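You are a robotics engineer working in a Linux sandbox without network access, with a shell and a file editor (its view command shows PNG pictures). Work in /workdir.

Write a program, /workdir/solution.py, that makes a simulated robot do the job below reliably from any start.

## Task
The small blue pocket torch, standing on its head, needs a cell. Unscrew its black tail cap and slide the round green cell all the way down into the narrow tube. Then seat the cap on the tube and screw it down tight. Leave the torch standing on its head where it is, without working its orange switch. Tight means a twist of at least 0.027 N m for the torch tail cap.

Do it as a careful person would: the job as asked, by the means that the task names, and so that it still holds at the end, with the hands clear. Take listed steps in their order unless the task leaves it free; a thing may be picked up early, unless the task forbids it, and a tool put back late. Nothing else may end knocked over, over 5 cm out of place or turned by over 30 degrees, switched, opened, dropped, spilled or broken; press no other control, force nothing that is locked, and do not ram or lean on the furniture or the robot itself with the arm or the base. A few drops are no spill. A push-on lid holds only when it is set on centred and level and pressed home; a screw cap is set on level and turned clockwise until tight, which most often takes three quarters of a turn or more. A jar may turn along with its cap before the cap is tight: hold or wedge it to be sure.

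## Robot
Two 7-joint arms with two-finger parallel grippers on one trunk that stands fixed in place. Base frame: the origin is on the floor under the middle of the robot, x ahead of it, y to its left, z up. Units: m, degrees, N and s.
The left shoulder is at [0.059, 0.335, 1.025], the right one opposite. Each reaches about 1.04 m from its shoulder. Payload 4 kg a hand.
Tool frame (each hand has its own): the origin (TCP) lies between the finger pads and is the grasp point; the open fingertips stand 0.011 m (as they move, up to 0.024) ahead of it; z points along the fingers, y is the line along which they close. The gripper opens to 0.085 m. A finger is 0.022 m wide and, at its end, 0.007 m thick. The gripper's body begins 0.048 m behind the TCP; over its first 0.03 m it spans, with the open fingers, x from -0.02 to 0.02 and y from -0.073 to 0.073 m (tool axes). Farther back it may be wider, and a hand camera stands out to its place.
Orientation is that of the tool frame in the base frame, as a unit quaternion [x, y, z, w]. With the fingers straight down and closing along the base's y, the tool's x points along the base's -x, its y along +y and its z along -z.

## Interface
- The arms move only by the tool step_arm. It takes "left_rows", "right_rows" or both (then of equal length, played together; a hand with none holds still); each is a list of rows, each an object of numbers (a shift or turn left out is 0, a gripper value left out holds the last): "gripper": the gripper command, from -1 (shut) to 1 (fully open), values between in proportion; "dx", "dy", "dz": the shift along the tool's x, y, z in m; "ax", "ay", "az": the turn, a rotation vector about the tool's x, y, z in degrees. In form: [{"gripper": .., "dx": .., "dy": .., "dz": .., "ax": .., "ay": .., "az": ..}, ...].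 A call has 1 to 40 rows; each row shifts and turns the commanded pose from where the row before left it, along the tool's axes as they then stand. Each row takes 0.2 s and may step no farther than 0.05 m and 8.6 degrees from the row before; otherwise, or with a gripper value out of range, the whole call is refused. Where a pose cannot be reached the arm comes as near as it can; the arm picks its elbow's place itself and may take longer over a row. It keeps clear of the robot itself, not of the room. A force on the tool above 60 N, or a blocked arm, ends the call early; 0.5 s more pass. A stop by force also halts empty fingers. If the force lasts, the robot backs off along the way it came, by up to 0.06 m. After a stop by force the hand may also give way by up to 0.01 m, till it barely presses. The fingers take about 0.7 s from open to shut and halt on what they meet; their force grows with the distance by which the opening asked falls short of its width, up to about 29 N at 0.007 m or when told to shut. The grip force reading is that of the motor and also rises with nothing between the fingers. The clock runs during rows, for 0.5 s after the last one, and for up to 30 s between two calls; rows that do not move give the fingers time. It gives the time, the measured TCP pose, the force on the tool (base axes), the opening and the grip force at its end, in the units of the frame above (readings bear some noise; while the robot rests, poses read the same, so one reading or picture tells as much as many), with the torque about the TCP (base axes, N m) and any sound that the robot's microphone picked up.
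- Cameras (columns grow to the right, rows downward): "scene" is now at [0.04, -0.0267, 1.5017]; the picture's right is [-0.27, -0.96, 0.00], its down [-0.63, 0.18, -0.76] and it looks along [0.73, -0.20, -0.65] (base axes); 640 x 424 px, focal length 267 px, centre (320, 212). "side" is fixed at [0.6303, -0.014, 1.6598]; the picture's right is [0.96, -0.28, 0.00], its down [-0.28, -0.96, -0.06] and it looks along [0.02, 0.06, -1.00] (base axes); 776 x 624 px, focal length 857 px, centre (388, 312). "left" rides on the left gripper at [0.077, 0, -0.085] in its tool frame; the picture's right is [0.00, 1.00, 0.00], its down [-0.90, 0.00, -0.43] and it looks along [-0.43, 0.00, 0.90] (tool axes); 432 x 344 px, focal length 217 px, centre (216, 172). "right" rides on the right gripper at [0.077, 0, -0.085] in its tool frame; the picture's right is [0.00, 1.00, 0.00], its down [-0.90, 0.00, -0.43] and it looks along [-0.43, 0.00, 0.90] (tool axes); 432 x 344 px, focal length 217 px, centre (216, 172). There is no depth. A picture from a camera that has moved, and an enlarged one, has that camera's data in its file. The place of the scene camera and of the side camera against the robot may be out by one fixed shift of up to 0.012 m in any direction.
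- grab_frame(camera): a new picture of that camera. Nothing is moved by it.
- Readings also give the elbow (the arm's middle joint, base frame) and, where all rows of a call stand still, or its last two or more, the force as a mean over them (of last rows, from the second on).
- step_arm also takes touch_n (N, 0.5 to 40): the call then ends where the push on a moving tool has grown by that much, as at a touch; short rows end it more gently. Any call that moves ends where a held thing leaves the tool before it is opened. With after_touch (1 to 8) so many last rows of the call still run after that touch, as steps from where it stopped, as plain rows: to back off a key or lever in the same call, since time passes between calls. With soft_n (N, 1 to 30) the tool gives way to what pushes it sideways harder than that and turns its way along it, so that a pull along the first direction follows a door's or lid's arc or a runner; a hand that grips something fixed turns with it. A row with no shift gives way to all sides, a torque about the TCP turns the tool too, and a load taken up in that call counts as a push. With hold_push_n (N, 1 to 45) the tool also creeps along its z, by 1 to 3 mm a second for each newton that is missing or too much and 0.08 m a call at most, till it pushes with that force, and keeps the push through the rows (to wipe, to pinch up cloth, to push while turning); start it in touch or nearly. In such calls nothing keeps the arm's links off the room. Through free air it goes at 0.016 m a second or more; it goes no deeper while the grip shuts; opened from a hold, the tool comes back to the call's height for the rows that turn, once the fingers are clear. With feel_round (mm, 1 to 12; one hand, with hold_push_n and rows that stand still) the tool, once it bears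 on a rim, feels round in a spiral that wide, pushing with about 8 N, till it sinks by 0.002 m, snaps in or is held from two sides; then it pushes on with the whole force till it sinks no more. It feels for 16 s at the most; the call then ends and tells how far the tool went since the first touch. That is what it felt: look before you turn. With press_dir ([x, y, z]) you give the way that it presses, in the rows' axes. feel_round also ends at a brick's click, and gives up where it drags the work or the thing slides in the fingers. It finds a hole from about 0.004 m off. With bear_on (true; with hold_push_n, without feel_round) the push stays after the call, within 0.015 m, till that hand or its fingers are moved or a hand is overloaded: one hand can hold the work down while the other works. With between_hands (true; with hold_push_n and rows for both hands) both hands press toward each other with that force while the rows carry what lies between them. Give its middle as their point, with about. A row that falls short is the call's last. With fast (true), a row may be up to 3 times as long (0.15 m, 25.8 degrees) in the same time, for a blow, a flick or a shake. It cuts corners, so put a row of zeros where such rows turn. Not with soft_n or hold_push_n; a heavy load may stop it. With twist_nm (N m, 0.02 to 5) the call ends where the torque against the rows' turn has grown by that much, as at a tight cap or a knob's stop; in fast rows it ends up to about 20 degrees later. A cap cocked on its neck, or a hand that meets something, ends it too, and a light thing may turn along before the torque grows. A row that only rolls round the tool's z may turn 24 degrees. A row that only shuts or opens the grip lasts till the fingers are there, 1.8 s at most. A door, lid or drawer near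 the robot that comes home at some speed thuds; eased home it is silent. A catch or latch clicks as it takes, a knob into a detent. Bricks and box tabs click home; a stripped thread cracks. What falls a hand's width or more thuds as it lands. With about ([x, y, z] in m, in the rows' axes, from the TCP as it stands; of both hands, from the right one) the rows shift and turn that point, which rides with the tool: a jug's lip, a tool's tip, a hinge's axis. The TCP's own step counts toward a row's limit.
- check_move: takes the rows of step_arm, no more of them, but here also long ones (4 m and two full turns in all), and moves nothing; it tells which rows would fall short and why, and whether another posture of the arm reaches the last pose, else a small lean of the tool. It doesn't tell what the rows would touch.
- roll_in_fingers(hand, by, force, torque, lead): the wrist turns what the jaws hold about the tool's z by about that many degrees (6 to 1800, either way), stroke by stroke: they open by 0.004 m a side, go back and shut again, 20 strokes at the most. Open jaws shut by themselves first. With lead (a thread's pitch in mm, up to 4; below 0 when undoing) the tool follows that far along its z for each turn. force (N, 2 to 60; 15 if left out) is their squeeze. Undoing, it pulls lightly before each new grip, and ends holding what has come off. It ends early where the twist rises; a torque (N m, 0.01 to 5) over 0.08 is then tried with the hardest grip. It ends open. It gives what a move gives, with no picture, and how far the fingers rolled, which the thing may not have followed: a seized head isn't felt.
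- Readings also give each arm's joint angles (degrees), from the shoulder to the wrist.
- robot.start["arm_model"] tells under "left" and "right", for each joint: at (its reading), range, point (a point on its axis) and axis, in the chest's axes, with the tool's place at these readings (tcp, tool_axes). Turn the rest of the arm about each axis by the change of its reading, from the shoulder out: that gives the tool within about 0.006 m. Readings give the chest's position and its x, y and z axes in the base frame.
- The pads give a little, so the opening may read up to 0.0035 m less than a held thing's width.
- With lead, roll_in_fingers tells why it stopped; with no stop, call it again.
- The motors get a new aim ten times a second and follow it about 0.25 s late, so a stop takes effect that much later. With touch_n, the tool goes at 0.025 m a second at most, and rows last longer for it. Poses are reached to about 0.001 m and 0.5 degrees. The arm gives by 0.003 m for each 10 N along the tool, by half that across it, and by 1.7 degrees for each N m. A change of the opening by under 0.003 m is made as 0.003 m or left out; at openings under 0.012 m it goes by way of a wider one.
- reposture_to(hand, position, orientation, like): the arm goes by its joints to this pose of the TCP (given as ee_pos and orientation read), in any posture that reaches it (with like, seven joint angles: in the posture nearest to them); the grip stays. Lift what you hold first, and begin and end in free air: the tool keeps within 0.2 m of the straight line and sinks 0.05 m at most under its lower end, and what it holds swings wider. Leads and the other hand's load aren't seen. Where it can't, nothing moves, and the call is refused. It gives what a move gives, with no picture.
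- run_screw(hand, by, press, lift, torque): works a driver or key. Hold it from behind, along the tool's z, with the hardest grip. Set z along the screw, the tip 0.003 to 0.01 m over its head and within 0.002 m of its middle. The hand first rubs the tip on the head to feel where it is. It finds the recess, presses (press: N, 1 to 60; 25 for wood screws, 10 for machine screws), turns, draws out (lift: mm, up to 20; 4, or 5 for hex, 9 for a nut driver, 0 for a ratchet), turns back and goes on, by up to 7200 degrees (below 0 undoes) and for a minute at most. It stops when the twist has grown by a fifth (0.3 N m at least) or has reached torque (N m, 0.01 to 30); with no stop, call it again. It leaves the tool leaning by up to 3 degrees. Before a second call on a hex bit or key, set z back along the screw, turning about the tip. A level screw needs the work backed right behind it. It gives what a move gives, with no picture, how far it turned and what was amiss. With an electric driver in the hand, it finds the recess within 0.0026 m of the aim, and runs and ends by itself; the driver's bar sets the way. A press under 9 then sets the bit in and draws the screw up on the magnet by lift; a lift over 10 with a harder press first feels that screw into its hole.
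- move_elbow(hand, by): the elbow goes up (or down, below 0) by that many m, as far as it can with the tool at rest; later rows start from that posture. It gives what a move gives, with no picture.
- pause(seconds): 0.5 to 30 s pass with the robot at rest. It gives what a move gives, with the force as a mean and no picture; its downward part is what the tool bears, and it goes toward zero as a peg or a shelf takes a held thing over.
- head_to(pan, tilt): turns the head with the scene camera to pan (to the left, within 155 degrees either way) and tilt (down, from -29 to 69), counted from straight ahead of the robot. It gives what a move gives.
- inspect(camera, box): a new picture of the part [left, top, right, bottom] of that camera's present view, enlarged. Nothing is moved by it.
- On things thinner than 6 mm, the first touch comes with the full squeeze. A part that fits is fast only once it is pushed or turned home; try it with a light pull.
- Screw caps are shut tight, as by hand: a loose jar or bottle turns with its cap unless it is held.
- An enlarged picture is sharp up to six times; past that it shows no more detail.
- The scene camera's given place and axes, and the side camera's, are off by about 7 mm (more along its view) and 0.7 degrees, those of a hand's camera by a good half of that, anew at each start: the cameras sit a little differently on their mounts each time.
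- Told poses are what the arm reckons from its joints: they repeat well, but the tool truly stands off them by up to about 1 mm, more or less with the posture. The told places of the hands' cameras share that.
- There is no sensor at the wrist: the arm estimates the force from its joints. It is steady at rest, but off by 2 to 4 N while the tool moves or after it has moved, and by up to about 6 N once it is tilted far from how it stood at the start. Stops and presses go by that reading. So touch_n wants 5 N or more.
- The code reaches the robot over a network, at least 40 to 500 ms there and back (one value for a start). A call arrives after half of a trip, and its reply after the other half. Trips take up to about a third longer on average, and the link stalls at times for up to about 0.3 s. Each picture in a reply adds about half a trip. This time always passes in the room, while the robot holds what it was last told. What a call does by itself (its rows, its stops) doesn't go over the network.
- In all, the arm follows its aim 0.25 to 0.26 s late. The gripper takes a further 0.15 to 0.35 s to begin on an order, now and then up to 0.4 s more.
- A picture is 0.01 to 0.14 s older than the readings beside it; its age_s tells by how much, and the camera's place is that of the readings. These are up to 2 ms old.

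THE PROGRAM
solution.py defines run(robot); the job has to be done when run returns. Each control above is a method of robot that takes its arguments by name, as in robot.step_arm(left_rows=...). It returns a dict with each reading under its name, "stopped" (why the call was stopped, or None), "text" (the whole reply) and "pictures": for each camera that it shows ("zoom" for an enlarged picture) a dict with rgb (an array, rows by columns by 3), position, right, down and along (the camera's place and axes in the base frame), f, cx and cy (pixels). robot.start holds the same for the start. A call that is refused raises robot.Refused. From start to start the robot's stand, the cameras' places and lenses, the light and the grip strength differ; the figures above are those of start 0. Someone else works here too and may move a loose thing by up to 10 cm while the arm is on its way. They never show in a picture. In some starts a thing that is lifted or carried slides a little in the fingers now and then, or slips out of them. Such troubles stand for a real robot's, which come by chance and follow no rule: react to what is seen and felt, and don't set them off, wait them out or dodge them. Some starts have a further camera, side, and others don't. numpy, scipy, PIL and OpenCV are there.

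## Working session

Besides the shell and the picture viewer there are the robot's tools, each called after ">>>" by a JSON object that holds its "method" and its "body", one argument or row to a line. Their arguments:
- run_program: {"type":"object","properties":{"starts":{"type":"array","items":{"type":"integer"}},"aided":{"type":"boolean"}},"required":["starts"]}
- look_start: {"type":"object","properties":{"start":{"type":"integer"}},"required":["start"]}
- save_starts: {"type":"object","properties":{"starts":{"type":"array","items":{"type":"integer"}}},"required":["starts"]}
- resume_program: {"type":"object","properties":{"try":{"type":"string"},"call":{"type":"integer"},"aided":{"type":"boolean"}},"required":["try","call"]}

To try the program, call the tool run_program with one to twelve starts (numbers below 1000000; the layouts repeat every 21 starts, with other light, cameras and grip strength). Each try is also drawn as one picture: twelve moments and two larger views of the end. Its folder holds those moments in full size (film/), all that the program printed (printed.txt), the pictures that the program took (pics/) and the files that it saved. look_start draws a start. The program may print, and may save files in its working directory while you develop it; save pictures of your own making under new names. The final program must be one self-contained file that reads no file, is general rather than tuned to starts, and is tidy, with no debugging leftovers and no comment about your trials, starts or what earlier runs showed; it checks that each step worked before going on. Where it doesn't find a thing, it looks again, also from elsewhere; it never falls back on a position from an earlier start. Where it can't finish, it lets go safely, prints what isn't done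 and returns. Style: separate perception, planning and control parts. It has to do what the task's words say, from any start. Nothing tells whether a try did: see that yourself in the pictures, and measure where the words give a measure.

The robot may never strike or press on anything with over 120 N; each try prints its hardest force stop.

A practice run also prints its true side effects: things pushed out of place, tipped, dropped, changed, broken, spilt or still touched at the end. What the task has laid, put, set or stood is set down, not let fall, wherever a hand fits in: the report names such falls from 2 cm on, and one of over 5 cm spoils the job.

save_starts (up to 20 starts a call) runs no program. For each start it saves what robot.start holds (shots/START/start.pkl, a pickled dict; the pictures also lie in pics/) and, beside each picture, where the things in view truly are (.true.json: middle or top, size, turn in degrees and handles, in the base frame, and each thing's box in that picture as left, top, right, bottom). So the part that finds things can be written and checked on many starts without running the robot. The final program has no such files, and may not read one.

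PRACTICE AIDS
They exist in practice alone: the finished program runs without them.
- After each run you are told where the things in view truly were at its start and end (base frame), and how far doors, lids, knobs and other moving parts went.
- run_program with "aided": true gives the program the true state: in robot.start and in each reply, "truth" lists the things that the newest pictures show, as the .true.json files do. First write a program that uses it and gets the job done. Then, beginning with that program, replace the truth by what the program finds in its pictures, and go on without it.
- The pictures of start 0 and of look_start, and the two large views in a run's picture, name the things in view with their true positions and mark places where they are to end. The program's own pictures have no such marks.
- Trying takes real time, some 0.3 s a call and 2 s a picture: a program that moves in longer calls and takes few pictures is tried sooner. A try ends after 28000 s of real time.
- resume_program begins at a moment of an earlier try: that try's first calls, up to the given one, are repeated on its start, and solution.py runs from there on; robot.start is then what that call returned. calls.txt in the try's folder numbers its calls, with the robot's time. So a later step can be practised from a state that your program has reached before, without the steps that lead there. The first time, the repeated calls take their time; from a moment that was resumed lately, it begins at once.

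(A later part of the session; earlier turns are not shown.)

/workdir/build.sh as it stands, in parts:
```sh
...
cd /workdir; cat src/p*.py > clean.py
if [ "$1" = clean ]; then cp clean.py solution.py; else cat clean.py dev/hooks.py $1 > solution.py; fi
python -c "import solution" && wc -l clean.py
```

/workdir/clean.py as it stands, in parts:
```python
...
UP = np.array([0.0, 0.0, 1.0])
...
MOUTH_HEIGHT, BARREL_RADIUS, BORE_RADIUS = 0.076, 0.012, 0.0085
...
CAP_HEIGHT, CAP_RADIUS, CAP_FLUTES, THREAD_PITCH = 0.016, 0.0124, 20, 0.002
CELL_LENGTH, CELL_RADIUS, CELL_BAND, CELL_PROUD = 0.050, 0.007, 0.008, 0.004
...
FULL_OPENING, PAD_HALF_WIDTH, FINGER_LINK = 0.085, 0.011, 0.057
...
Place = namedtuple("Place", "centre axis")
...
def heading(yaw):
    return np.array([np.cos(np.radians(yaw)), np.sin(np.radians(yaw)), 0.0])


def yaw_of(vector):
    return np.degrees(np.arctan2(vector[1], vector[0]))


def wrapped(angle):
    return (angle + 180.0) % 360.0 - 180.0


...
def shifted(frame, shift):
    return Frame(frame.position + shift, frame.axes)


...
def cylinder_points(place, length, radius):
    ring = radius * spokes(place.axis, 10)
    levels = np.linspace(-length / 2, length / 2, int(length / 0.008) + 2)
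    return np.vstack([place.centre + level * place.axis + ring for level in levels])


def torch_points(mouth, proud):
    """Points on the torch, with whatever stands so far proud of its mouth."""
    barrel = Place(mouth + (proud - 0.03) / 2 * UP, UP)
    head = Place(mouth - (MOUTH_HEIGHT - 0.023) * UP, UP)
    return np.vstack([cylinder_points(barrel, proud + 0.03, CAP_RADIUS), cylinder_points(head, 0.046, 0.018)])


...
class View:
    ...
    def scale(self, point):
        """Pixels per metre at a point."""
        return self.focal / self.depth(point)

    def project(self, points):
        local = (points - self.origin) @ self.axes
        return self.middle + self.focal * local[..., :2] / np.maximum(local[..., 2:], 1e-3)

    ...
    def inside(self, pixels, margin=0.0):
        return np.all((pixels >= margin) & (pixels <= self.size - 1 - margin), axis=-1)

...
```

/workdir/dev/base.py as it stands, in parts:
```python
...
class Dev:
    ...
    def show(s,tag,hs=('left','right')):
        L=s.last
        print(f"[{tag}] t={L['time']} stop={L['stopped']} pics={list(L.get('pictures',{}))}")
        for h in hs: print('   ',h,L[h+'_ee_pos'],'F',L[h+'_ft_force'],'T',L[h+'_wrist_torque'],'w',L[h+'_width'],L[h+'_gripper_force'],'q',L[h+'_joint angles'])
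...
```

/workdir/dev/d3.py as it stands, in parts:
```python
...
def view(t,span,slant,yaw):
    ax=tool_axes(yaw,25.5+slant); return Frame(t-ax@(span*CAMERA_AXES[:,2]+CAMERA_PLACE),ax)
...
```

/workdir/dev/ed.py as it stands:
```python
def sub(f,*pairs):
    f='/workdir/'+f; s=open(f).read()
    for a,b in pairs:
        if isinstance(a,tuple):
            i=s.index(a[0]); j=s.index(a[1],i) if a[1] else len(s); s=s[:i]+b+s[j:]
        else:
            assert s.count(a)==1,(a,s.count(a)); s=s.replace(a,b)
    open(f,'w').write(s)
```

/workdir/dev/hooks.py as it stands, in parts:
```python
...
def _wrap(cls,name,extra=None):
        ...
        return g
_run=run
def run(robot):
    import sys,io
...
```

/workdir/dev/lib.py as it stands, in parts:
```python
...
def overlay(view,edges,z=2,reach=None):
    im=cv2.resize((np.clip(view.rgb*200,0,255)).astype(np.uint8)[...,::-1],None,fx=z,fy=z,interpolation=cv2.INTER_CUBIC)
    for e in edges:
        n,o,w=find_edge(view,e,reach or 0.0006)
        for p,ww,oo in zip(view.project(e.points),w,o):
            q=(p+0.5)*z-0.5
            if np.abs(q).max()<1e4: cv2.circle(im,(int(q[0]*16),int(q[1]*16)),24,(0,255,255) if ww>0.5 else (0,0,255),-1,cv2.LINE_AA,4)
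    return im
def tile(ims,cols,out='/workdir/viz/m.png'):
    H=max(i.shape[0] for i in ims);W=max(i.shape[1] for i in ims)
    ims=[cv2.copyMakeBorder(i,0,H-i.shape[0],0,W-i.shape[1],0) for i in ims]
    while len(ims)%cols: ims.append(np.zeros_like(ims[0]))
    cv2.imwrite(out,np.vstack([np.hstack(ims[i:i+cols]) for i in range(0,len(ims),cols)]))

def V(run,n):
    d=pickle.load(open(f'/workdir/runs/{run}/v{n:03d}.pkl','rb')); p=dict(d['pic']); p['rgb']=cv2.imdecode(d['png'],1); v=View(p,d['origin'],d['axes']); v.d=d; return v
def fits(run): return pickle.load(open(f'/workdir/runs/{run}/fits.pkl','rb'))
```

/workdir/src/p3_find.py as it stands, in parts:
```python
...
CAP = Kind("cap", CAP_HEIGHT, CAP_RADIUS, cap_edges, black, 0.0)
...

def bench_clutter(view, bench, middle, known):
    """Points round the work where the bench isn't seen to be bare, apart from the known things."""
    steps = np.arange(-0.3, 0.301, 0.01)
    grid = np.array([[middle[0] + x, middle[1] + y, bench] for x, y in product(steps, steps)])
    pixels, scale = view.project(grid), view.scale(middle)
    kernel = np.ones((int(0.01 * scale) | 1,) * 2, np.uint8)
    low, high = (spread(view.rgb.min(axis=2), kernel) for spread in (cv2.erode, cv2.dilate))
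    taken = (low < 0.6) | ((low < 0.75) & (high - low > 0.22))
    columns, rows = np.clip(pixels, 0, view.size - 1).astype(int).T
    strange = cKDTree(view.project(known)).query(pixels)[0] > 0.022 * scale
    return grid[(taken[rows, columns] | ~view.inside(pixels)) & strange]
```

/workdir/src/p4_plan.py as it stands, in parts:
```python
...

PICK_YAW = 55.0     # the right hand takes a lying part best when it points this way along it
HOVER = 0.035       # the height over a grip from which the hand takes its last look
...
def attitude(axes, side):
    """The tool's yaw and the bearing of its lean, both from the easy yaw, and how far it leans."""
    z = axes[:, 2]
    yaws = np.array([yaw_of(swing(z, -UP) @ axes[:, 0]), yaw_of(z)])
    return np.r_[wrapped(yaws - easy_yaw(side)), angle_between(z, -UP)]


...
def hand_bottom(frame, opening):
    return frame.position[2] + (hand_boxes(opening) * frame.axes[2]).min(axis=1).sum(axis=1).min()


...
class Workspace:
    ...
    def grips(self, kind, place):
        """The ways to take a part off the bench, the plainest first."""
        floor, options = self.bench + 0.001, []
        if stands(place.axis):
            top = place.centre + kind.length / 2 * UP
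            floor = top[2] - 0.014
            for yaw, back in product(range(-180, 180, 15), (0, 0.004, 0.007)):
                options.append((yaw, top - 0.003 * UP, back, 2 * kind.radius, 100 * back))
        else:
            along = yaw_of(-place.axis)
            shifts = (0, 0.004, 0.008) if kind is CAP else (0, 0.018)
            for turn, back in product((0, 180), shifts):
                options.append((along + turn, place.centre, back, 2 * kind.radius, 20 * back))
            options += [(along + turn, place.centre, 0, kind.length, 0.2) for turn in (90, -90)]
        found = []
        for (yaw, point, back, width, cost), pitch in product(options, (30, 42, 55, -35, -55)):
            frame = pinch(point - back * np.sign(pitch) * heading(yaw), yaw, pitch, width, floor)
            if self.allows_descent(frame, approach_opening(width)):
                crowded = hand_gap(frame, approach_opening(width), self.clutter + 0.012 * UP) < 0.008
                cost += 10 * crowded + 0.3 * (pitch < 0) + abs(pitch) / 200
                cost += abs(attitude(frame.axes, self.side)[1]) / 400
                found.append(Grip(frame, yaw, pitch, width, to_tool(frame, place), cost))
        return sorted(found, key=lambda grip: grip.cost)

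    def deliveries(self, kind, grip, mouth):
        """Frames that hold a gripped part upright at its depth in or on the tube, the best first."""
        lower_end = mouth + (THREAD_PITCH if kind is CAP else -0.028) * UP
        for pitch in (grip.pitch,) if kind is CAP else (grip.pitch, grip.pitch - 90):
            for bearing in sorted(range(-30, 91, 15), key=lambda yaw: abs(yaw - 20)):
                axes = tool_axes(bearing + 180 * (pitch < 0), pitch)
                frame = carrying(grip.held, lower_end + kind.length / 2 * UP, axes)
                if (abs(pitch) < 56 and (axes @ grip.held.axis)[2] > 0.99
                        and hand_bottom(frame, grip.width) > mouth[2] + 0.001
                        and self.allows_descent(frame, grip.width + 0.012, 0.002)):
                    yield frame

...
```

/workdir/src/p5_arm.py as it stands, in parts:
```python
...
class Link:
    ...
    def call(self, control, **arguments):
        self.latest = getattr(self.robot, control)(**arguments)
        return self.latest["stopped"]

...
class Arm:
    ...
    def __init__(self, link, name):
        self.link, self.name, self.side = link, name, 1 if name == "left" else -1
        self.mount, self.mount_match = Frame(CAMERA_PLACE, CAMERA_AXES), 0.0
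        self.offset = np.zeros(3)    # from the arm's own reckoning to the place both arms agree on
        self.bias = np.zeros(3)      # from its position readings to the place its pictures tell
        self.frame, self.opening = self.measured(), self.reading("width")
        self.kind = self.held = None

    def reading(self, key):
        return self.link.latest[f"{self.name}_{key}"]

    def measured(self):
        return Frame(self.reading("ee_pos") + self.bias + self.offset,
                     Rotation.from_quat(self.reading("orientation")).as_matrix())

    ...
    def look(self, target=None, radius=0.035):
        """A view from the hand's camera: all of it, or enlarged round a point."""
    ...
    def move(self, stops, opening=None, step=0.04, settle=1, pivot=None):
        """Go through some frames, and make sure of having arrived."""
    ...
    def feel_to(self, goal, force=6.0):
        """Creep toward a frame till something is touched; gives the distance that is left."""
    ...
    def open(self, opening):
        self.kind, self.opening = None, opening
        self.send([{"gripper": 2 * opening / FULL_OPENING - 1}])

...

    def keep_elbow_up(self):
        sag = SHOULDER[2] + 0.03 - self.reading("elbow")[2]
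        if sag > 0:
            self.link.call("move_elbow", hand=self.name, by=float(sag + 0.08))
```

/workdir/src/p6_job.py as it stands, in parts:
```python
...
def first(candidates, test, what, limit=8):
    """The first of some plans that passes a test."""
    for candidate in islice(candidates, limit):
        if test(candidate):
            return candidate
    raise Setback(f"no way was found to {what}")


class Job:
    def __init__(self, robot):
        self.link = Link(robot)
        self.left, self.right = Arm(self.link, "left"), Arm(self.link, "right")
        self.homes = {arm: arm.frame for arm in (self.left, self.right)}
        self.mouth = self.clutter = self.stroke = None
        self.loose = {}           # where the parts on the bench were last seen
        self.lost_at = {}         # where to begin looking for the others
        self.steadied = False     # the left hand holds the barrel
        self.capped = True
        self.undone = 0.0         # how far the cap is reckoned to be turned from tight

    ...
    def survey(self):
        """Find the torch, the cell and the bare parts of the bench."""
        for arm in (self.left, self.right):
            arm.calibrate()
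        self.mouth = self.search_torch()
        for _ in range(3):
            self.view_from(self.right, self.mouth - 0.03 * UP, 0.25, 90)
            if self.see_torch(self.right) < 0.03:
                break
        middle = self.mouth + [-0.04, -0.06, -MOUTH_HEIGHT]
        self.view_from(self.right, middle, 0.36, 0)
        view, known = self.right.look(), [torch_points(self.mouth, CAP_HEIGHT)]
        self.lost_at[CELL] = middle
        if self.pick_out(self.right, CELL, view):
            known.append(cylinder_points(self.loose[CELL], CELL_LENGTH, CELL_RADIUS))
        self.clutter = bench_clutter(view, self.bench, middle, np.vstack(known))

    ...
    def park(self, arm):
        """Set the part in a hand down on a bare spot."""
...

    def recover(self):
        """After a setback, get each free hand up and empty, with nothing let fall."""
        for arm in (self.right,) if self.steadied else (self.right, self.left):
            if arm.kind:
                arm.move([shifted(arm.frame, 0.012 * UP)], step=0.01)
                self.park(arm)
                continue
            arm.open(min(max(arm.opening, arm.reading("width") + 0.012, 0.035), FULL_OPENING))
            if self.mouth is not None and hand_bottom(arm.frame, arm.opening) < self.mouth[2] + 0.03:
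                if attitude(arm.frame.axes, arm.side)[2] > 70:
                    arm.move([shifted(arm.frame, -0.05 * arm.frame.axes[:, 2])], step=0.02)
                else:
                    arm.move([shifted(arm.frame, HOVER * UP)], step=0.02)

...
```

View /workdir/viz/m.png

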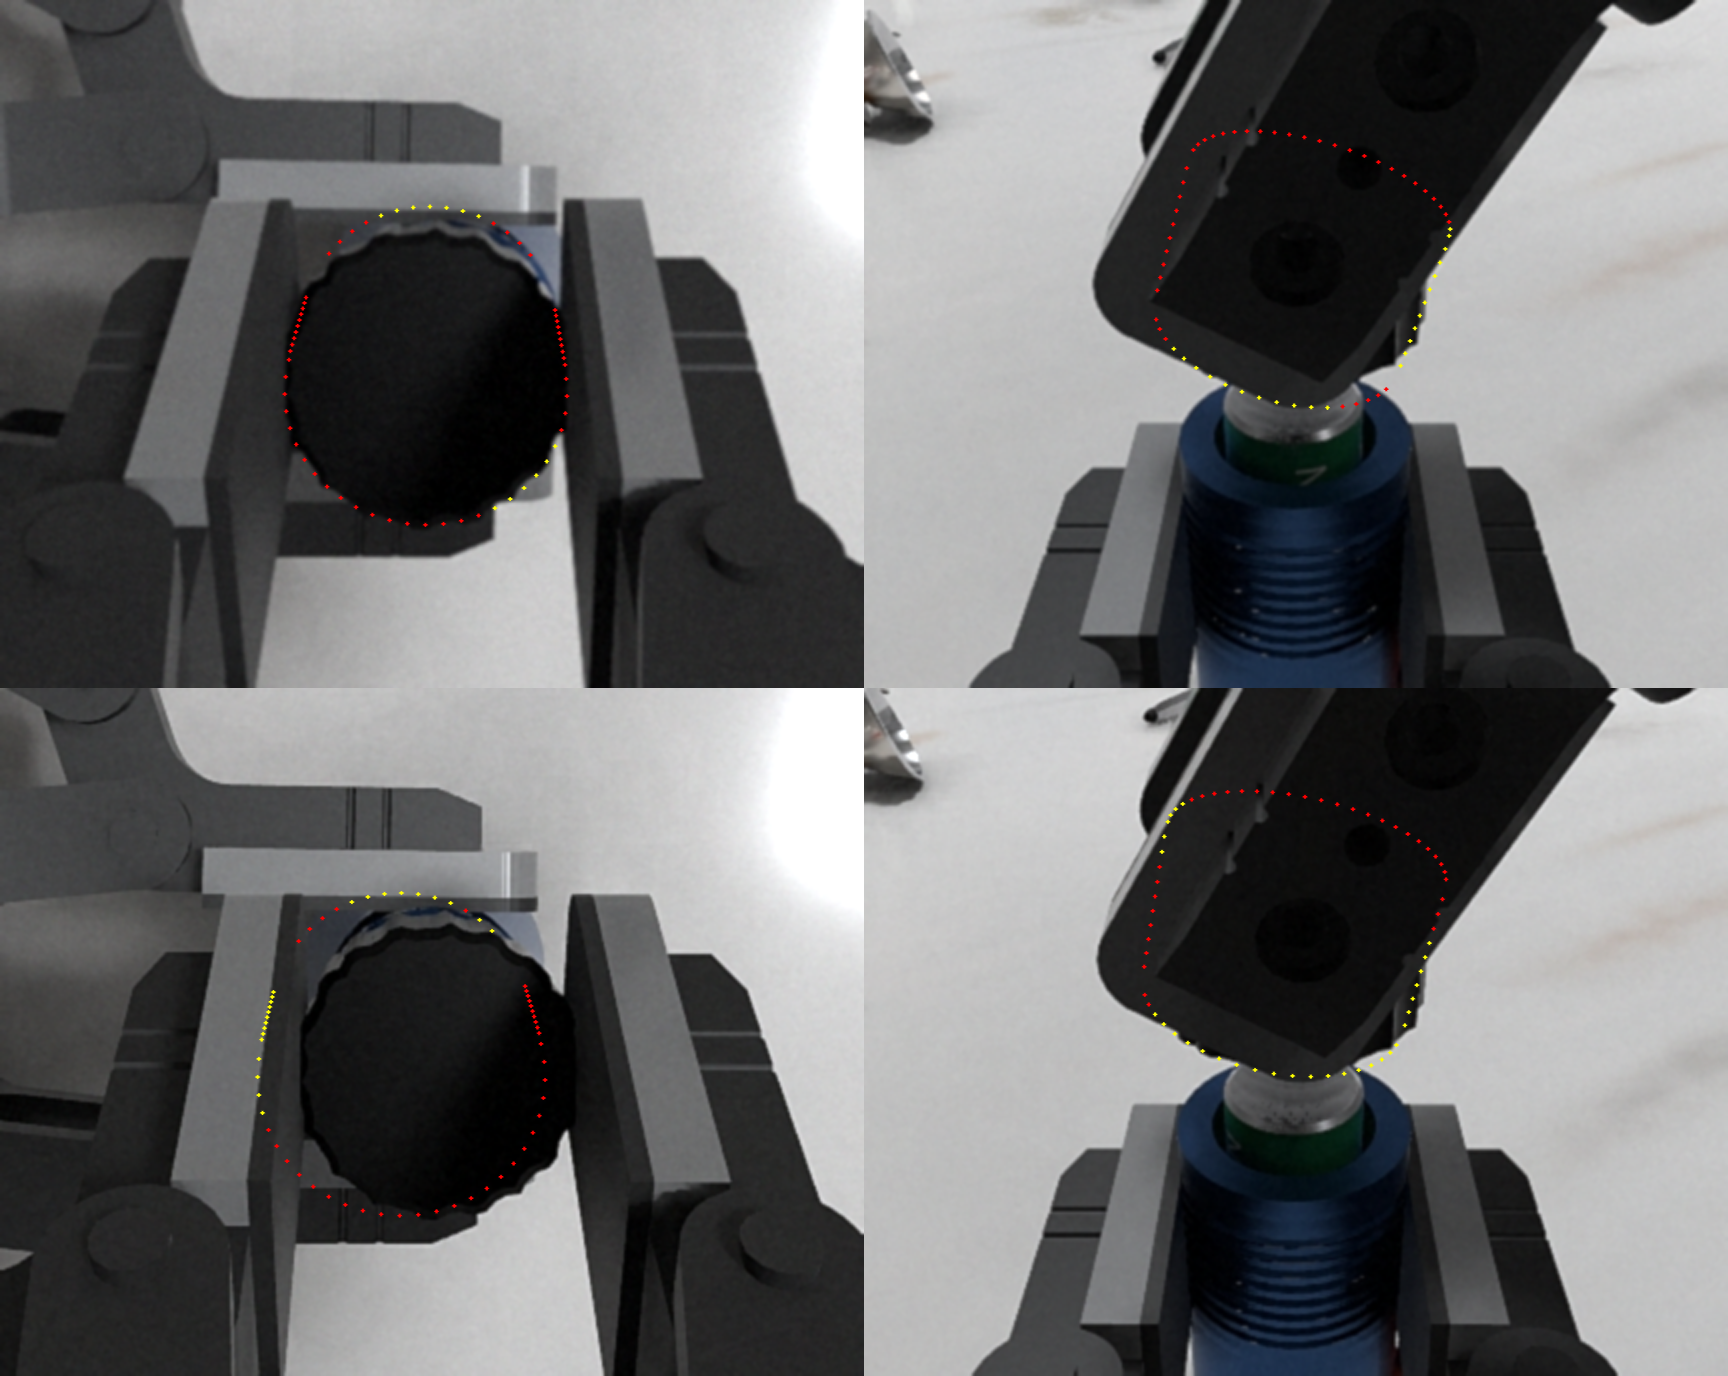

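```bash
cd /workdir/dev; sed -n 20,36p ../runs/021_start4/log.txt | cut -c1-220; ls ../runs/021_start4; grep -n -i "moved\|someone" ../runs/021_start4/*.txt | head; cat > t.py <<'E'
from lib import *
ims=[]
for run in ('021_start3','021_start4'):
    v=V(run,5); mouth=v.d['mouth']; middle=mouth+[-0.04,-0.06,-MOUTH_HEIGHT]
    c=v.d['truth']['rechargeable cell']; 
    known=np.vstack([torch_points(mouth,CAP_HEIGHT),cylinder_points(Place(np.array(c['centre']),heading(90)),CELL_LENGTH,CELL_RADIUS)])
    cl=bench_clutter(v,middle[2],middle,known)
    im=overlay(v,[],2)
    for p in v.project(cl):
        cv2.circle(im,tuple(int(x) for x in p*2),2,(0,0,255),-1)
    ims.append(im)
tile(ims,2)
E
python t.py
```

```text
  77.0  feel_to(F[660.8  25.8 786.3] [75. 75. 30.] 5) -> 0  v13 cpu0.0
         hollow_look v14 0.005
  79.3  study(right cap [662.2  30.8 766.3]) -> True [662.8  29.8 767.3] ax(y0 t0.0) T [663.  31. 768.] y-76.0 t0 v14 cpu0.3
  79.3 put_down(right F[660.8  25.8 787.3] [75. 75. 30.]) -> None el 1.12 1.25 R[-26, 70, -5, 37, 59] v14 cpu0.4
  79.3 tube_state() -> empty q0.56 v15 cpu0.0
  79.3 tube_state() -> empty q0.56 v16 cpu0.0
  81.6  study(right cell [661.4 -53.2 766.3]) -> True [661.8 -51.  766.3] ax(y-90 t90.0) T [665. -51. 767.] y90.0 t21 v17 cpu0.2
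  84.3  feel_to(F[661.7 -81.3 783.1] [89.8 89.8 55. ]) -> 0  v17 cpu0.0
  87.0 pick_up(right cell G(y90 p55 w0.014 c10.78)) -> EXC  v17 cpu0.3
Setback: the right hand didn't get hold of the cell.
  89.3 tube_state() -> empty q0.58 v18 cpu0.0
  91.9  view_from(right [661.8 -51.  759.3] 0.3 0) -> None el 1.12 1.38 R[-8, 88, -15, 35, 37] v18 cpu0.0
  91.9  study(right cell [707.8 -82.9 766.3]) -> True [711.  -80.8 766.3] ax(y-150 t90.0) T [710. -79. 767.] y30.0 t80 v20 cpu0.2
  91.9 search(cell) -> None  v20 cpu0.3
  94.5  study(right cell [711.  -80.8 766.3]) -> True [709.7 -80.4 766.3] ax(y-150 t90.0) T [710. -79. 767.] y30.0 t80 v21 cpu0.3
  97.3  feel_to(F[683.4 -95.5 783.1] [29.9 29.9 55. ]) -> 0  v21 cpu0.0
  98.7 pick_up(right cell G(y30 p55 w0.014 c10.64)) -> None el 1.12 1.22 R[-35, 110, -5, -38, 40] v21 cpu0.3
calls.txt
film
film.png
fits.pkl
log.txt
pics
printed.txt
solution.py
v001.pkl
v002.pkl
v003.pkl
v004.pkl
v005.pkl
v006.pkl
v007.pkl
v008.pkl
v009.pkl
v010.pkl
v011.pkl
v012.pkl
v013.pkl
v014.pkl
v015.pkl
v016.pkl
v017.pkl
v018.pkl
v019.pkl
v020.pkl
v021.pkl
v022.pkl
v023.pkl
v024.pkl
v025.pkl
v026.pkl
v027.pkl
v028.pkl
v029.pkl
v030.pkl
v031.pkl
v032.pkl
v033.pkl
v034.pkl
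v035.pkl
v036.pkl
v037.pkl
v038.pkl
v039.pkl
v040.pkl
v041.pkl
v042.pkl
v043.pkl
v044.pkl
v045.pkl
v046.pkl
v047.pkl
v048.pkl
v049.pkl
v050.pkl
v051.pkl
v052.pkl
v053.pkl
v054.pkl
v055.pkl
v056.pkl
v057.pkl
v058.pkl
v059.pkl
v060.pkl
v061.pkl
v062.pkl
v063.pkl
v064.pkl
v065.pkl
v066.pkl
v067.pkl
v068.pkl
v069.pkl
v070.pkl
v071.pkl
v072.pkl
v073.pkl
v074.pkl
v075.pkl
v076.pkl
v077.pkl
v078.pkl
v079.pkl
v080.pkl
v081.pkl
```

View /workdir/viz/m.png

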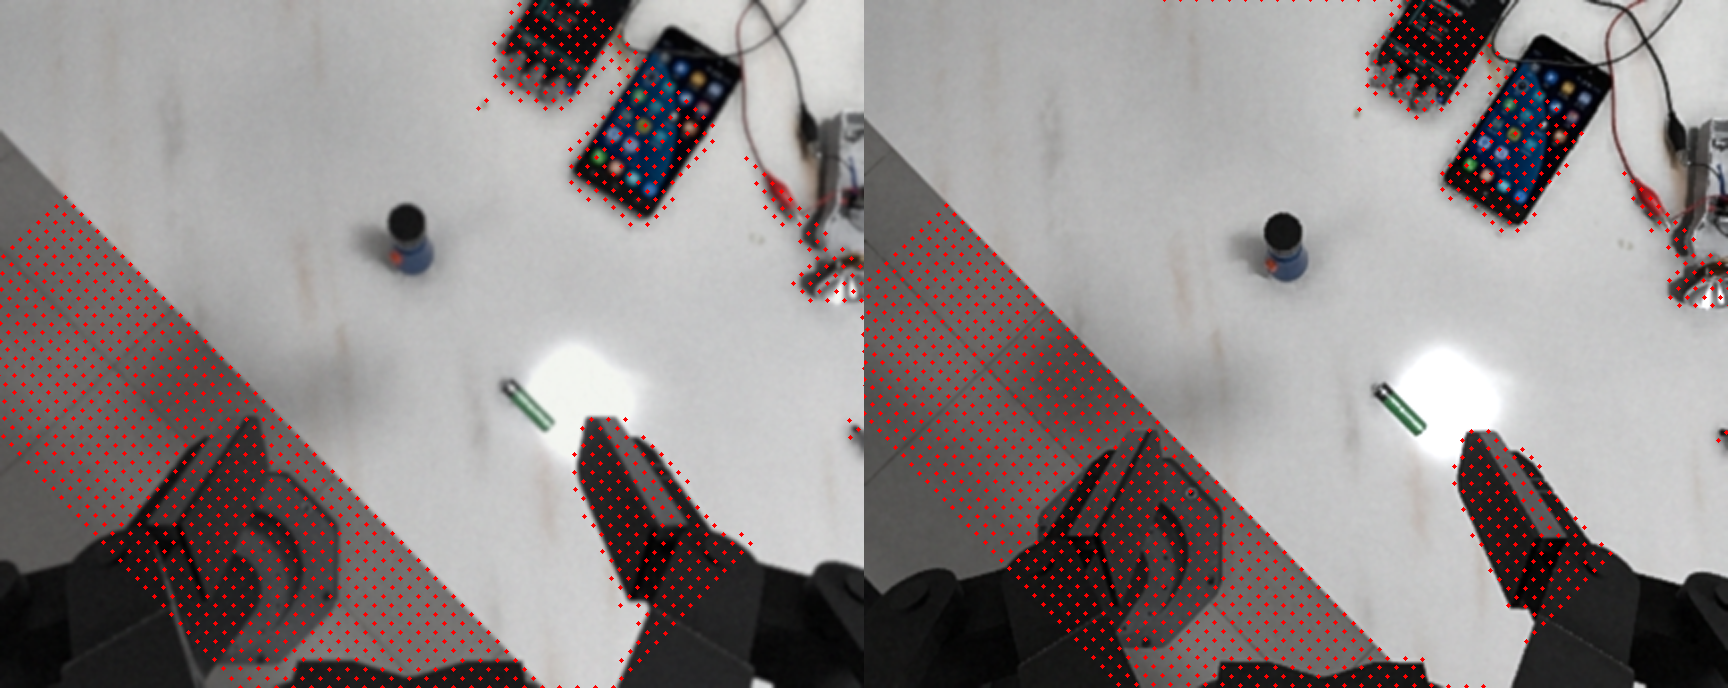

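```bash
cd /workdir/dev; cat > e.py <<'E'
from ed import sub
sub('src/p3_find.py',(('def bench_clutter',None),'''def seen_bare(view, points):
    """Which points of the bench a view shows to be bare."""
    pixels = view.project(points)
    kernel = np.ones((int(0.01 * view.scale(points.mean(axis=0))) | 1,) * 2, np.uint8)
    low, high = (spread(view.rgb.min(axis=2), kernel) for spread in (cv2.erode, cv2.dilate))
    taken = (low < 0.6) | ((low < 0.75) & (high - low > 0.22))
    columns, rows = np.clip(pixels, 0, view.size - 1).astype(int).T
    return view.inside(pixels) & ~taken[rows, columns]


def bench_clutter(views, middle, known):
    """Points of the bench round the work that no view shows bare, apart from the known things."""
    steps = np.arange(-0.3, 0.301, 0.01)
    grid = middle + np.array([[x, y, 0.0] for x, y in product(steps, steps)])
    strange = cKDTree(views[0].project(known)).query(views[0].project(grid))[0] > 0.022 * views[0].scale(middle)
    return grid[strange & ~np.any([seen_bare(view, grid) for view in views], axis=0)]


'''))
sub('src/p4_plan.py',('PICK_YAW = 55.0 ','PICK_YAW = 75.0 '),
('''                cost += abs(attitude(frame.axes, self.side)[1]) / 400
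''','''                cost += abs(wrapped(yaw_of(frame.axes[:, 2]) + self.side * PICK_YAW)) / 400
'''),
('''        """Frames that hold a gripped part upright at its depth in or on the tube, the best first."""
        lower_end = mouth + (THREAD_PITCH if kind is CAP else -0.028) * UP
''','''        """Frames that hold a gripped part upright at its depth in or on the tube, the best first.

        The fingers hide the cap from the left hand's camera unless they point toward it.
        """
        lower_end = mouth + (THREAD_PITCH if kind is CAP else -0.028) * UP
        bearings = (75, 90, 60) if kind is CAP else (15, 30, 0, 45, -15, 60, -30, 75, 90)
'''),
('''            for bearing in sorted(range(-30, 91, 15), key=lambda yaw: abs(yaw - 20)):
''','''            for bearing in bearings:
'''))
sub('src/p5_arm.py',('''        self.kind = self.held = None

''','''        self.kind = self.held = None
        self.home = {"position": list(self.reading("ee_pos")), "orientation": list(self.reading("orientation")),
                     "like": list(self.reading("joint angles"))}

'''),
('''    def keep_elbow_up(self):''','''    def twisted(self):
        """Whether the upper arm or the forearm has wound round so far that it may hamper the hand."""
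        return max(abs(self.reading("joint angles")[joint]) for joint in (2, 4)) > 115

    def go_home(self):
        """Return by the joints to the first posture; the hand must be in free air."""
        self.link.call("reposture_to", hand=self.name, **self.home)
        self.frame = self.measured()

    def keep_elbow_up(self):'''))
sub('src/p6_job.py',('''        self.homes = {arm: arm.frame for arm in (self.left, self.right)}
''',''),
('''        middle = self.mouth + [-0.04, -0.06, -MOUTH_HEIGHT]
''','''        middle, aslant = self.mouth + [-0.04, -0.06, -MOUTH_HEIGHT], self.right.look()
'''),
('bench_clutter(view, self.bench, middle, np.vstack(known))','bench_clutter([view, aslant], middle, np.vstack(known))'),
(('    def recover(self):',None),'''    # ----- setbacks

    def withdraw(self, arm):
        """Open an empty hand, and take it away from whatever it is near."""
        arm.open(min(max(arm.opening, arm.reading("width") + 0.012, 0.035), FULL_OPENING))
        if self.mouth is None:
            return
        if hand_bottom(arm.frame, arm.opening) < self.mouth[2] + 0.03:
            level = attitude(arm.frame.axes, arm.side)[2] > 70
            arm.move([shifted(arm.frame, -0.05 * arm.frame.axes[:, 2] if level else HOVER * UP)], step=0.02)
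        if arm.twisted():
            arm.move([shifted(arm.frame, max(self.mouth[2] + 0.17 - arm.frame.position[2], 0) * UP)])
            arm.go_home()

    def recover(self):
        """After a setback, get each free hand up and empty, with nothing let fall."""
        for arm in (self.right,) if self.steadied else (self.right, self.left):
            if arm.kind:
                arm.move([shifted(arm.frame, 0.012 * UP)], step=0.01)
                self.park(arm)
            self.withdraw(arm)

    def let_go(self):
        """As a last resort, lower what a hand still holds straight down till it rests, and open."""
        for arm in (self.right, self.left):
            if arm.kind:
                arm.feel_to(shifted(arm.frame, (self.bench - hand_bottom(arm.frame, arm.opening)) * UP), 5.0)
                self.withdraw(arm)

    def attempt(self, step, tries):
        """Try a step, recovering after each setback; tells whether it was done in the end."""
        for _ in range(tries):
            if succeeds(step):
                return True
            succeeds(self.recover)
        return False


def succeeds(action):
    """Run an action; whatever goes wrong in it, the program lives on to let go safely."""
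    try:
        action()
    except Exception as trouble:
        print(f"Setback: {trouble}.")
        return False
    return True


def run(robot):
    job = Job(robot)
    steps = [("find the torch", job.survey, 4), ("take the cap off", job.take_cap_off, 6),
             ("put the cell in", job.put_cell_in, 14), ("screw the cap on", job.put_cap_on, 10)]
    undone = []
    for name, step, tries in steps:
        if undone or not job.attempt(step, tries):
            undone.append(name)
    job.attempt(job.let_go, 2)
    if job.mouth is not None and not job.attempt(job.clear_hands, 3):
        undone.append("clear the hands")
    print(f"Not done: {', '.join(undone)}." if undone else "The cell is in and the cap is tight.")
'''))
sub('dev/hooks.py',('_run=run\n','''def succeeds(action):
    try: action()
    except Exception as trouble:
        print(f"Setback: {trouble}.")
        if not isinstance(trouble,Setback): print(_tb.format_exc()[-900:])
        return False
    return True
_wrap(Arm,'go_home')
_run=run
'''))
E
python e.py; cd ..; ./build.sh
```

```text
1489 clean.py
```

>>> {"method": "run_program", "body": {
  "starts": [3,4],
  "aided": true
}}

```text
start 3: the program ran to its end; ended at 225 s after 160 calls; force stops 0; side effects: none; picture: runs/022_start3/film.png
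truly, at the start (base frame, m): pocket torch middle [0.73, 0.1, 0.798], turned -90.0 degrees; rechargeable cell middle [0.71, -0.05, 0.767], turned 90.0 degrees; pocket torch tube top [0.73, 0.1, 0.79], turned -90.0 degrees; torch tail cap middle [0.73, 0.1, 0.844], turned -90.0 degrees; pocket torch switch middle [0.715, 0.1, 0.802], slid to -0.0 (shut 0.0, open 0.006)
truly, at the end (base frame, m): pocket torch middle [0.73, 0.1, 0.798], turned -89.0 degrees; rechargeable cell middle [0.729, 0.1, 0.815], turned -178.0 degrees; pocket torch tube top [0.73, 0.1, 0.79], turned -89.0 degrees; torch tail cap middle [0.73, 0.1, 0.844], turned -74.0 degrees; pocket torch switch middle [0.715, 0.1, 0.802], slid to -0.0 (shut 0.0, open 0.006); stylus middle [0.87, -0.301, 0.764], turned 75.0 degrees; torch reflector middle [0.961, -0.157, 0.777], turned -58.0 degrees; cell tester sliding contact middle [0.94, 0.495, 0.79], slid to 0.0 (shut 0.0, open 0.012); treble knob middle [0.899, 0.152, 0.771], turned to 50.0 degrees (shut -135.0, open 135.0); cell tester middle [0.96, 0.455, 0.776], turned -90.0 degrees; bass knob middle [0.904, 0.133, 0.771], turned to -0.0 degrees (shut -135.0, open 135.0); black lamp wire middle [0.989, -0.137, 0.782]; red clip jaw middle [0.98, -0.079, 0.767], turned to -0.0 degrees (shut 0.0, open 14.0); sponge middle [0.72, 0.7, 0.776]; yellow lamp wire middle [0.995, -0.147, 0.779]; red clip middle [0.979, -0.079, 0.764], turned 164.0 degrees
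truly, parts that move: pocket torch switch slides from 0 (shut) to 6 (open) mm: -0 at the start, -0 to -0 on the way, -0 at the end; bass knob turns from -135 (shut) to 135 (open) degrees: -0 at the start, -0 to -0 on the way, -0 at the end; treble knob turns from -135 (shut) to 135 (open) degrees: 50 at the start, 50 to 50 on the way, 50 at the end; volume knob turns from 0 (shut) to 270 (open) degrees: 70 at the start, 70 to 70 on the way, 70 at the end; red clip jaw turns from 0 (shut) to 14 (open) degrees: -0 at the start, -0 to -0 on the way, -0 at the end; small black clip jaw turns from 0 (shut) to 14 (open) degrees: -0 at the start, -0 to -0 on the way, -0 at the end; cell tester sliding contact slides from 0 (shut) to 12 (open) mm: 0 at the start, 0 to 0 on the way, 0 at the end
0 setbacks; The cell is in and the cap is tight.

start 4: the program ran to its end; ended at 188 s after 168 calls; force stops 0; side effects: none; picture: runs/022_start4/film.png
truly, at the start (base frame, m): pocket torch middle [0.68, 0.1, 0.798], turned -90.0 degrees; rechargeable cell middle [0.66, -0.05, 0.767], turned 90.0 degrees; pocket torch tube top [0.68, 0.1, 0.79], turned -90.0 degrees; torch tail cap middle [0.68, 0.1, 0.844], turned -90.0 degrees; pocket torch switch middle [0.665, 0.1, 0.802], slid to -0.0 (shut 0.0, open 0.006); stylus middle [0.82, -0.301, 0.764], turned 75.0 degrees
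truly, at the end (base frame, m): pocket torch middle [0.68, 0.1, 0.798], turned -88.0 degrees; rechargeable cell middle [0.68, 0.101, 0.815], turned 155.0 degrees; pocket torch tube top [0.68, 0.1, 0.79], turned -88.0 degrees; torch tail cap middle [0.68, 0.1, 0.844], turned -74.0 degrees; pocket torch switch middle [0.665, 0.1, 0.802], slid to -0.0 (shut 0.0, open 0.006); stylus middle [0.82, -0.301, 0.764], turned 75.0 degrees; torch reflector middle [0.911, -0.157, 0.777], turned -58.0 degrees; cell tester sliding contact middle [0.89, 0.495, 0.79], slid to 0.0 (shut 0.0, open 0.012); treble knob middle [0.849, 0.152, 0.771], turned to 50.0 degrees (shut -135.0, open 135.0); cell tester middle [0.91, 0.455, 0.776], turned -90.0 degrees; bass knob middle [0.854, 0.133, 0.771], turned to -0.0 degrees (shut -135.0, open 135.0); black lamp wire middle [0.939, -0.137, 0.782]; red clip jaw middle [0.93, -0.079, 0.767], turned to -0.0 degrees (shut 0.0, open 14.0); sponge middle [0.67, 0.7, 0.776]; yellow lamp wire middle [0.945, -0.147, 0.779]; red lamp wire middle [0.948, -0.15, 0.781]
truly, parts that move: pocket torch switch slides from 0 (shut) to 6 (open) mm: -0 at the start, -0 to -0 on the way, -0 at the end; bass knob turns from -135 (shut) to 135 (open) degrees: -0 at the start, -0 to -0 on the way, -0 at the end; treble knob turns from -135 (shut) to 135 (open) degrees: 50 at the start, 50 to 50 on the way, 50 at the end; volume knob turns from 0 (shut) to 270 (open) degrees: 70 at the start, 70 to 70 on the way, 70 at the end; red clip jaw turns from 0 (shut) to 14 (open) degrees: -0 at the start, -0 to -0 on the way, -0 at the end; small black clip jaw turns from 0 (shut) to 14 (open) degrees: -0 at the start, -0 to -0 on the way, -0 at the end; cell tester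 sliding contact slides from 0 (shut) to 12 (open) mm: 0 at the start, 0 to 0 on the way, 0 at the end
1 setbacks; The cell is in and the cap is tight.
```

```bash
cd /workdir; for s in 3 4; do sed -n '/loaded/,$p' runs/022_start$s/log.txt | cut -c1-200; done; grep pick_up runs/022*/log.txt
```

```text
 115.5 tube_state() -> loaded q0.64 v22 cpu0.0
 115.5 tube_state() -> loaded q0.61 v23 cpu0.0
         hollow_look v24 0.005
 121.5  study(right cap [713.   32.  766.2]) -> True [713.1  31.8 766.2] ax(y0 t0.0) T [713.  32. 768.] y-75.0 t0 v24 cpu0.3
 125.2  feel_to(F[711.7  26.8 786.1] [75. 75. 30.]) -> 0  v24 cpu0.0
 126.8 pick_up(right cap G(y75 p30 w0.0248 c0.15)) -> None el 1.10 1.22 R[-5, 58, -30, 45, 75] v24 cpu0.4
 130.1   anchor(v26 ) -> None q0.60 [ 0.1 -0.1  0.2] v26 cpu0.0
 130.1  see_held(cap) -> [731.8 100.3 856.1] ax(y69 t1.6) q0.36 off [ 1.1 -0.5 21.9] T [730. 100. 859.] y-74.0 t0 v26 cpu0.1
 132.4   anchor(v28 ) -> None q0.30 [ 0.1 -0.1  0.2] v28 cpu0.0
 132.4  see_held(cap) -> [730.9 100.5 849.2] ax(y56 t0.2) q0.31 off [ 0.3 -0.3 15. ] T [729. 100. 852.] y-74.0 t2 v28 cpu0.1
 132.4 bring_over_mouth(cap [..] 0.007) -> None el 1.10 1.21 R[0, 42, -29, 58, 64] v28 cpu0.4
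 134.6 feel_to(F[728.   95.1 863.9] [74.9 75.  31.7] 5) -> 0  v28 cpu0.0
 137.4  anchor(v30 ) -> None q0.26 [-0.   0.5 -0.8] v30 cpu0.0
 137.4 see_cap() -> [730.8  99.9 844.8] ax(y133 t3.4) q0.61 off [ 0.1 -0.8 10.6] T [730. 100. 846.] y-75.0 t0 v30 cpu0.1
 142.2   feel_to(F[729.3  95.7 864.1] [75. 75. 30.]) -> 0  v30 cpu0.0
 142.2  reach_cap(False [0. 0. 2.]) -> None Stroke(pitch=30, low=0, high=75) v30 cpu0.0
 178.5   turn undone 60 ph -3.0/0.09 area 10.5 w 0.0251 T -89.0 cap -16.0 v32
 180.6   turn undone 51 ph 4.7/0.12 area 10.7 w 0.0251 T -89.0 cap -25.0 v34
 182.9   turn undone 41 ph -5.0/0.13 area 10.1 w 0.0251 T -89.0 cap -35.0 v36
 185.0   turn undone 32 ph 3.9/0.10 area 9.8 w 0.0251 T -89.0 cap -44.0 v38
 187.2   turn undone 22 ph -6.3/0.09 area 9.9 w 0.0251 T -89.0 cap -54.0 v40
 189.4   turn undone 13 ph 4.3/0.09 area 10.7 w 0.0251 T -89.0 cap -63.0 v42
 191.6   turn undone 4 ph -6.6/0.12 area 11.0 w 0.0251 T -89.0 cap -72.0 v44
 193.7   turn undone -6 ph 8.1/0.07 area 10.8 w 0.0251 T -89.0 cap -75.0 v46
 196.6   turn undone -15 ph 4.5/0.04 area 10.3 w 0.0247 T -89.0 cap -75.0 v48
 203.9   turn undone -15 ph -5.2/0.17 area 10.3 w 0.0247 T -89.0 cap -74.0 v50
 206.2   turn undone -24 ph -6.8/0.19 area 9.2 w 0.0247 T -89.0 cap -75.0 v52
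 208.3   turn undone -34 ph -6.8/0.16 area 7.8 w 0.0247 T -89.0 cap -75.0 v54
 213.2 screw_down() -> True el 1.10 1.25 R[6, 51, -26, 48, 42] v54 cpu1.3
 213.2  anchor(v56 ) -> None q0.24 [-0.4  1.1 -2.1] v56 cpu0.0
 213.2 see_cap() -> [730.7 100.2 842.7] ax(y160 t1.0) q0.51 off [ 0.  -0.6  8.5] T [730. 100. 844.] y-74.0 t0 v56 cpu0.2
 220.5  release_torch() -> None  v56 cpu0.0
 220.5  see_torch(left) -> 0.0003641 [730.9 100.5 834.2] q0.89 T [730. 100. 798.] y-89.0 t0 v57 cpu0.2
 224.9 clear_hands() -> None el 1.38 1.39 R[-14, 93, -41, 42, 84] L[20, 86, -55, 71, 110] v57 cpu0.3
The cell is in and the cap is tight.
 104.4 tube_state() -> loaded q0.65 v27 cpu0.0
 104.4 tube_state() -> loaded q0.64 v28 cpu0.0
         hollow_look v29 0.005
 109.3  study(right cap [662.7  32.1 768. ]) -> True [663.2  32.2 768. ] ax(y0 t0.0) T [663.  34. 768.] y-74.0 t0 v29 cpu0.2
 112.1  feel_to(F[661.8  27.1 787.9] [75. 75. 30.]) -> 0  v29 cpu0.0
 114.0 pick_up(right cap G(y75 p30 w0.0248 c0.15)) -> None el 1.11 1.25 R[-2, 71, -36, 39, 81] v29 cpu0.2
 116.8   anchor(v31 ) -> None q0.55 [-0.1 -0.2  0.3] v31 cpu0.0
 116.8  see_held(cap) -> [680.5  99.2 858.4] ax(y72 t1.6) q0.43 off [ 0.   0.6 22.5] T [680. 101. 859.] y-74.0 t0 v31 cpu0.1
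 116.8 bring_over_mouth(cap [..] 0.007) -> None el 1.11 1.26 R[4, 55, -32, 53, 66] v31 cpu0.2
 118.7 feel_to(F[678.6  93.6 864.5] [75.  75.2 29.8] 5) -> 0.001488  v31 cpu0.0
 121.0  anchor(v33 ) -> None q0.21 [-0.2  0.9 -1.6] v33 cpu0.0
 121.0 see_cap() -> [680.6  99.2 846.4] ax(y97 t1.3) q0.77 off [ 0.1  0.6 10.4] T [681. 100. 846.] y-74.0 t1 v33 cpu0.1
 124.4   feel_to(F[679.1  93.6 865.9] [75. 75. 30.]) -> 0  v33 cpu0.0
 124.4  reach_cap(False [0. 0. 2.]) -> None Stroke(pitch=30, low=0, high=75) v33 cpu0.0
 156.8   turn undone 60 ph -2.5/0.11 area 9.9 w 0.0252 T -88.0 cap -14.0 v35
 158.8   turn undone 51 ph 5.9/0.11 area 8.5 w 0.0252 T -88.0 cap -24.0 v37
 160.1   turn undone 41 ph -2.2/0.12 area 9.8 w 0.0252 T -88.0 cap -33.0 v39
 161.3   turn undone 32 ph 6.2/0.13 area 9.5 w 0.0252 T -88.0 cap -42.0 v41
 162.5   turn undone 22 ph -3.8/0.14 area 11.1 w 0.0252 T -88.0 cap -52.0 v43
 163.8   turn undone 13 ph 4.6/0.12 area 9.9 w 0.0252 T -88.0 cap -61.0 v45
 165.0   turn undone 4 ph -4.9/0.11 area 9.4 w 0.0252 T -88.0 cap -70.0 v47
 166.2   turn undone -6 ph 8.9/0.06 area 10.2 w 0.0248 T -88.0 cap -74.0 v49
 168.2   turn undone -15 ph 1.8/0.03 area 9.8 w 0.0248 T -88.0 cap -74.0 v51
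 174.2   turn undone -15 ph -4.4/0.14 area 9.5 w 0.0248 T -88.0 cap -74.0 v53
 175.4   turn undone -24 ph -5.3/0.11 area 9.1 w 0.0252 T -88.0 cap -74.0 v55
 176.8   turn undone -34 ph -3.7/0.07 area 9.8 w 0.0252 T -88.0 cap -74.0 v57
 179.4 screw_down() -> True el 1.11 1.29 R[10, 65, -32, 41, 47] v57 cpu1.2
 179.4  anchor(v59 ) -> None q0.23 [-0.3  0.5 -1. ] v59 cpu0.1
 179.4 see_cap() -> [680.6  98.4 843.6] ax(y88 t2.8) q0.76 off [ 0.1 -0.2  7.7] T [681. 100. 844.] y-74.0 t0 v59 cpu0.2
 185.4  release_torch() -> None  v59 cpu0.0
 185.4  see_torch(left) -> 0.000727 [680.1  99.  836.4] q0.90 T [680. 100. 798.] y-88.0 t0 v60 cpu0.3
 188.2 clear_hands() -> None el 1.40 1.41 R[-8, 102, -48, 43, 91] L[7, 95, -49, 65, 110] v60 cpu0.4
The cell is in and the cap is tight.
runs/022_start3/log.txt:  99.9 pick_up(right cell G(y90 p55 w0.014 c10.67)) -> None el 1.10 1.10 R[-48, 55, -10, 55, 100] v17 cpu0.3
runs/022_start3/log.txt: 126.8 pick_up(right cap G(y75 p30 w0.0248 c0.15)) -> None el 1.10 1.22 R[-5, 58, -30, 45, 75] v24 cpu0.4
runs/022_start4/log.txt:  79.3 pick_up(right cell G(y90 p55 w0.014 c10.67)) -> EXC  v18 cpu0.1
runs/022_start4/log.txt:  91.0 pick_up(right cell G(y90 p55 w0.014 c10.67)) -> None el 1.11 1.11 R[-54, 72, -1, 49, 100] v22 cpu0.2
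runs/022_start4/log.txt: 114.0 pick_up(right cap G(y75 p30 w0.0248 c0.15)) -> None el 1.11 1.25 R[-2, 71, -36, 39, 81] v29 cpu0.2
```

View /workdir/runs/022_start3/film.png

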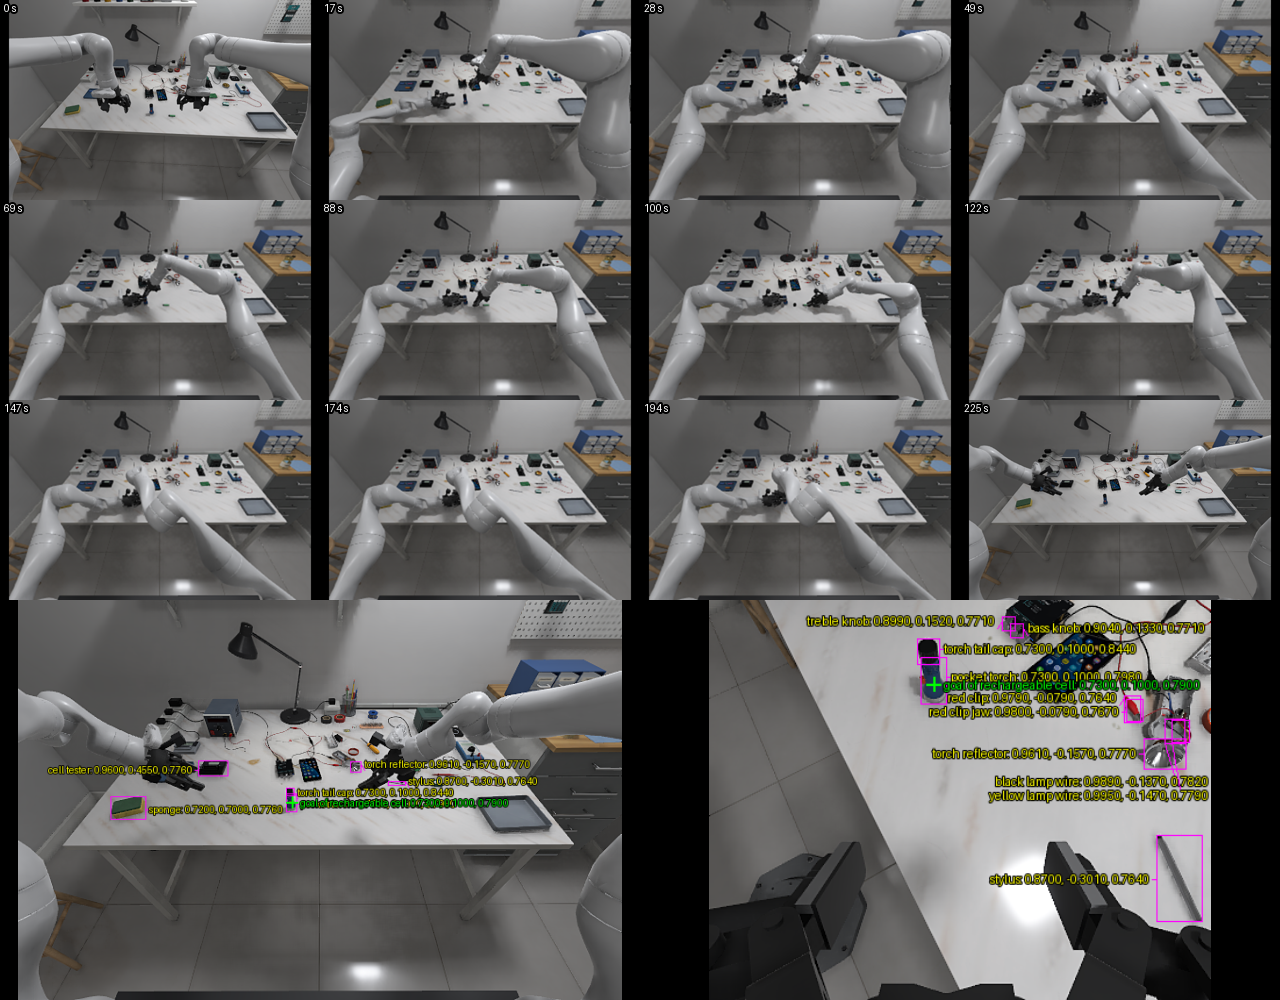

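```bash
cd /workdir/dev; cat > show.py <<'E'
from lib import *
# usage: show.py z run:n,n ...   (last fit that used just these views)
z=float(sys.argv[1]); ims=[]
for a in sys.argv[2:]:
    run,ns=a.split(':'); ns=[int(x) for x in ns.split(',')]
    F=[f for f in fits(run) if f[0]==ns]
    f=F[-1] if F else None
    if f and len(ns)==1: f=max(F,key=lambda f:f[4]) if F[-1][5] in('study',) else f
    for i,n in enumerate(ns):
        v=V(run,n)
        if f:
            v.origin=f[1][i]; im=overlay(v,globals()[f[2]](Place(*f[3]),v.origin),z)
        else: im=overlay(v,[],z)
        cv2.putText(im,f"{run} v{n} "+(f"{f[2]} q{f[4]:.2f}" if f else ''),(4,14),0,0.45,(255,0,0),1); ims.append(im)
tile(ims,min(len(ims),max(1,int(1800/(432*z)))))
E
python show.py 1 022_start3:25,26 022_start3:27,28 022_start4:30,31 022_start3:29,30 022_start3:55,56 022_start4:58,59
```

```text
(no output)
```

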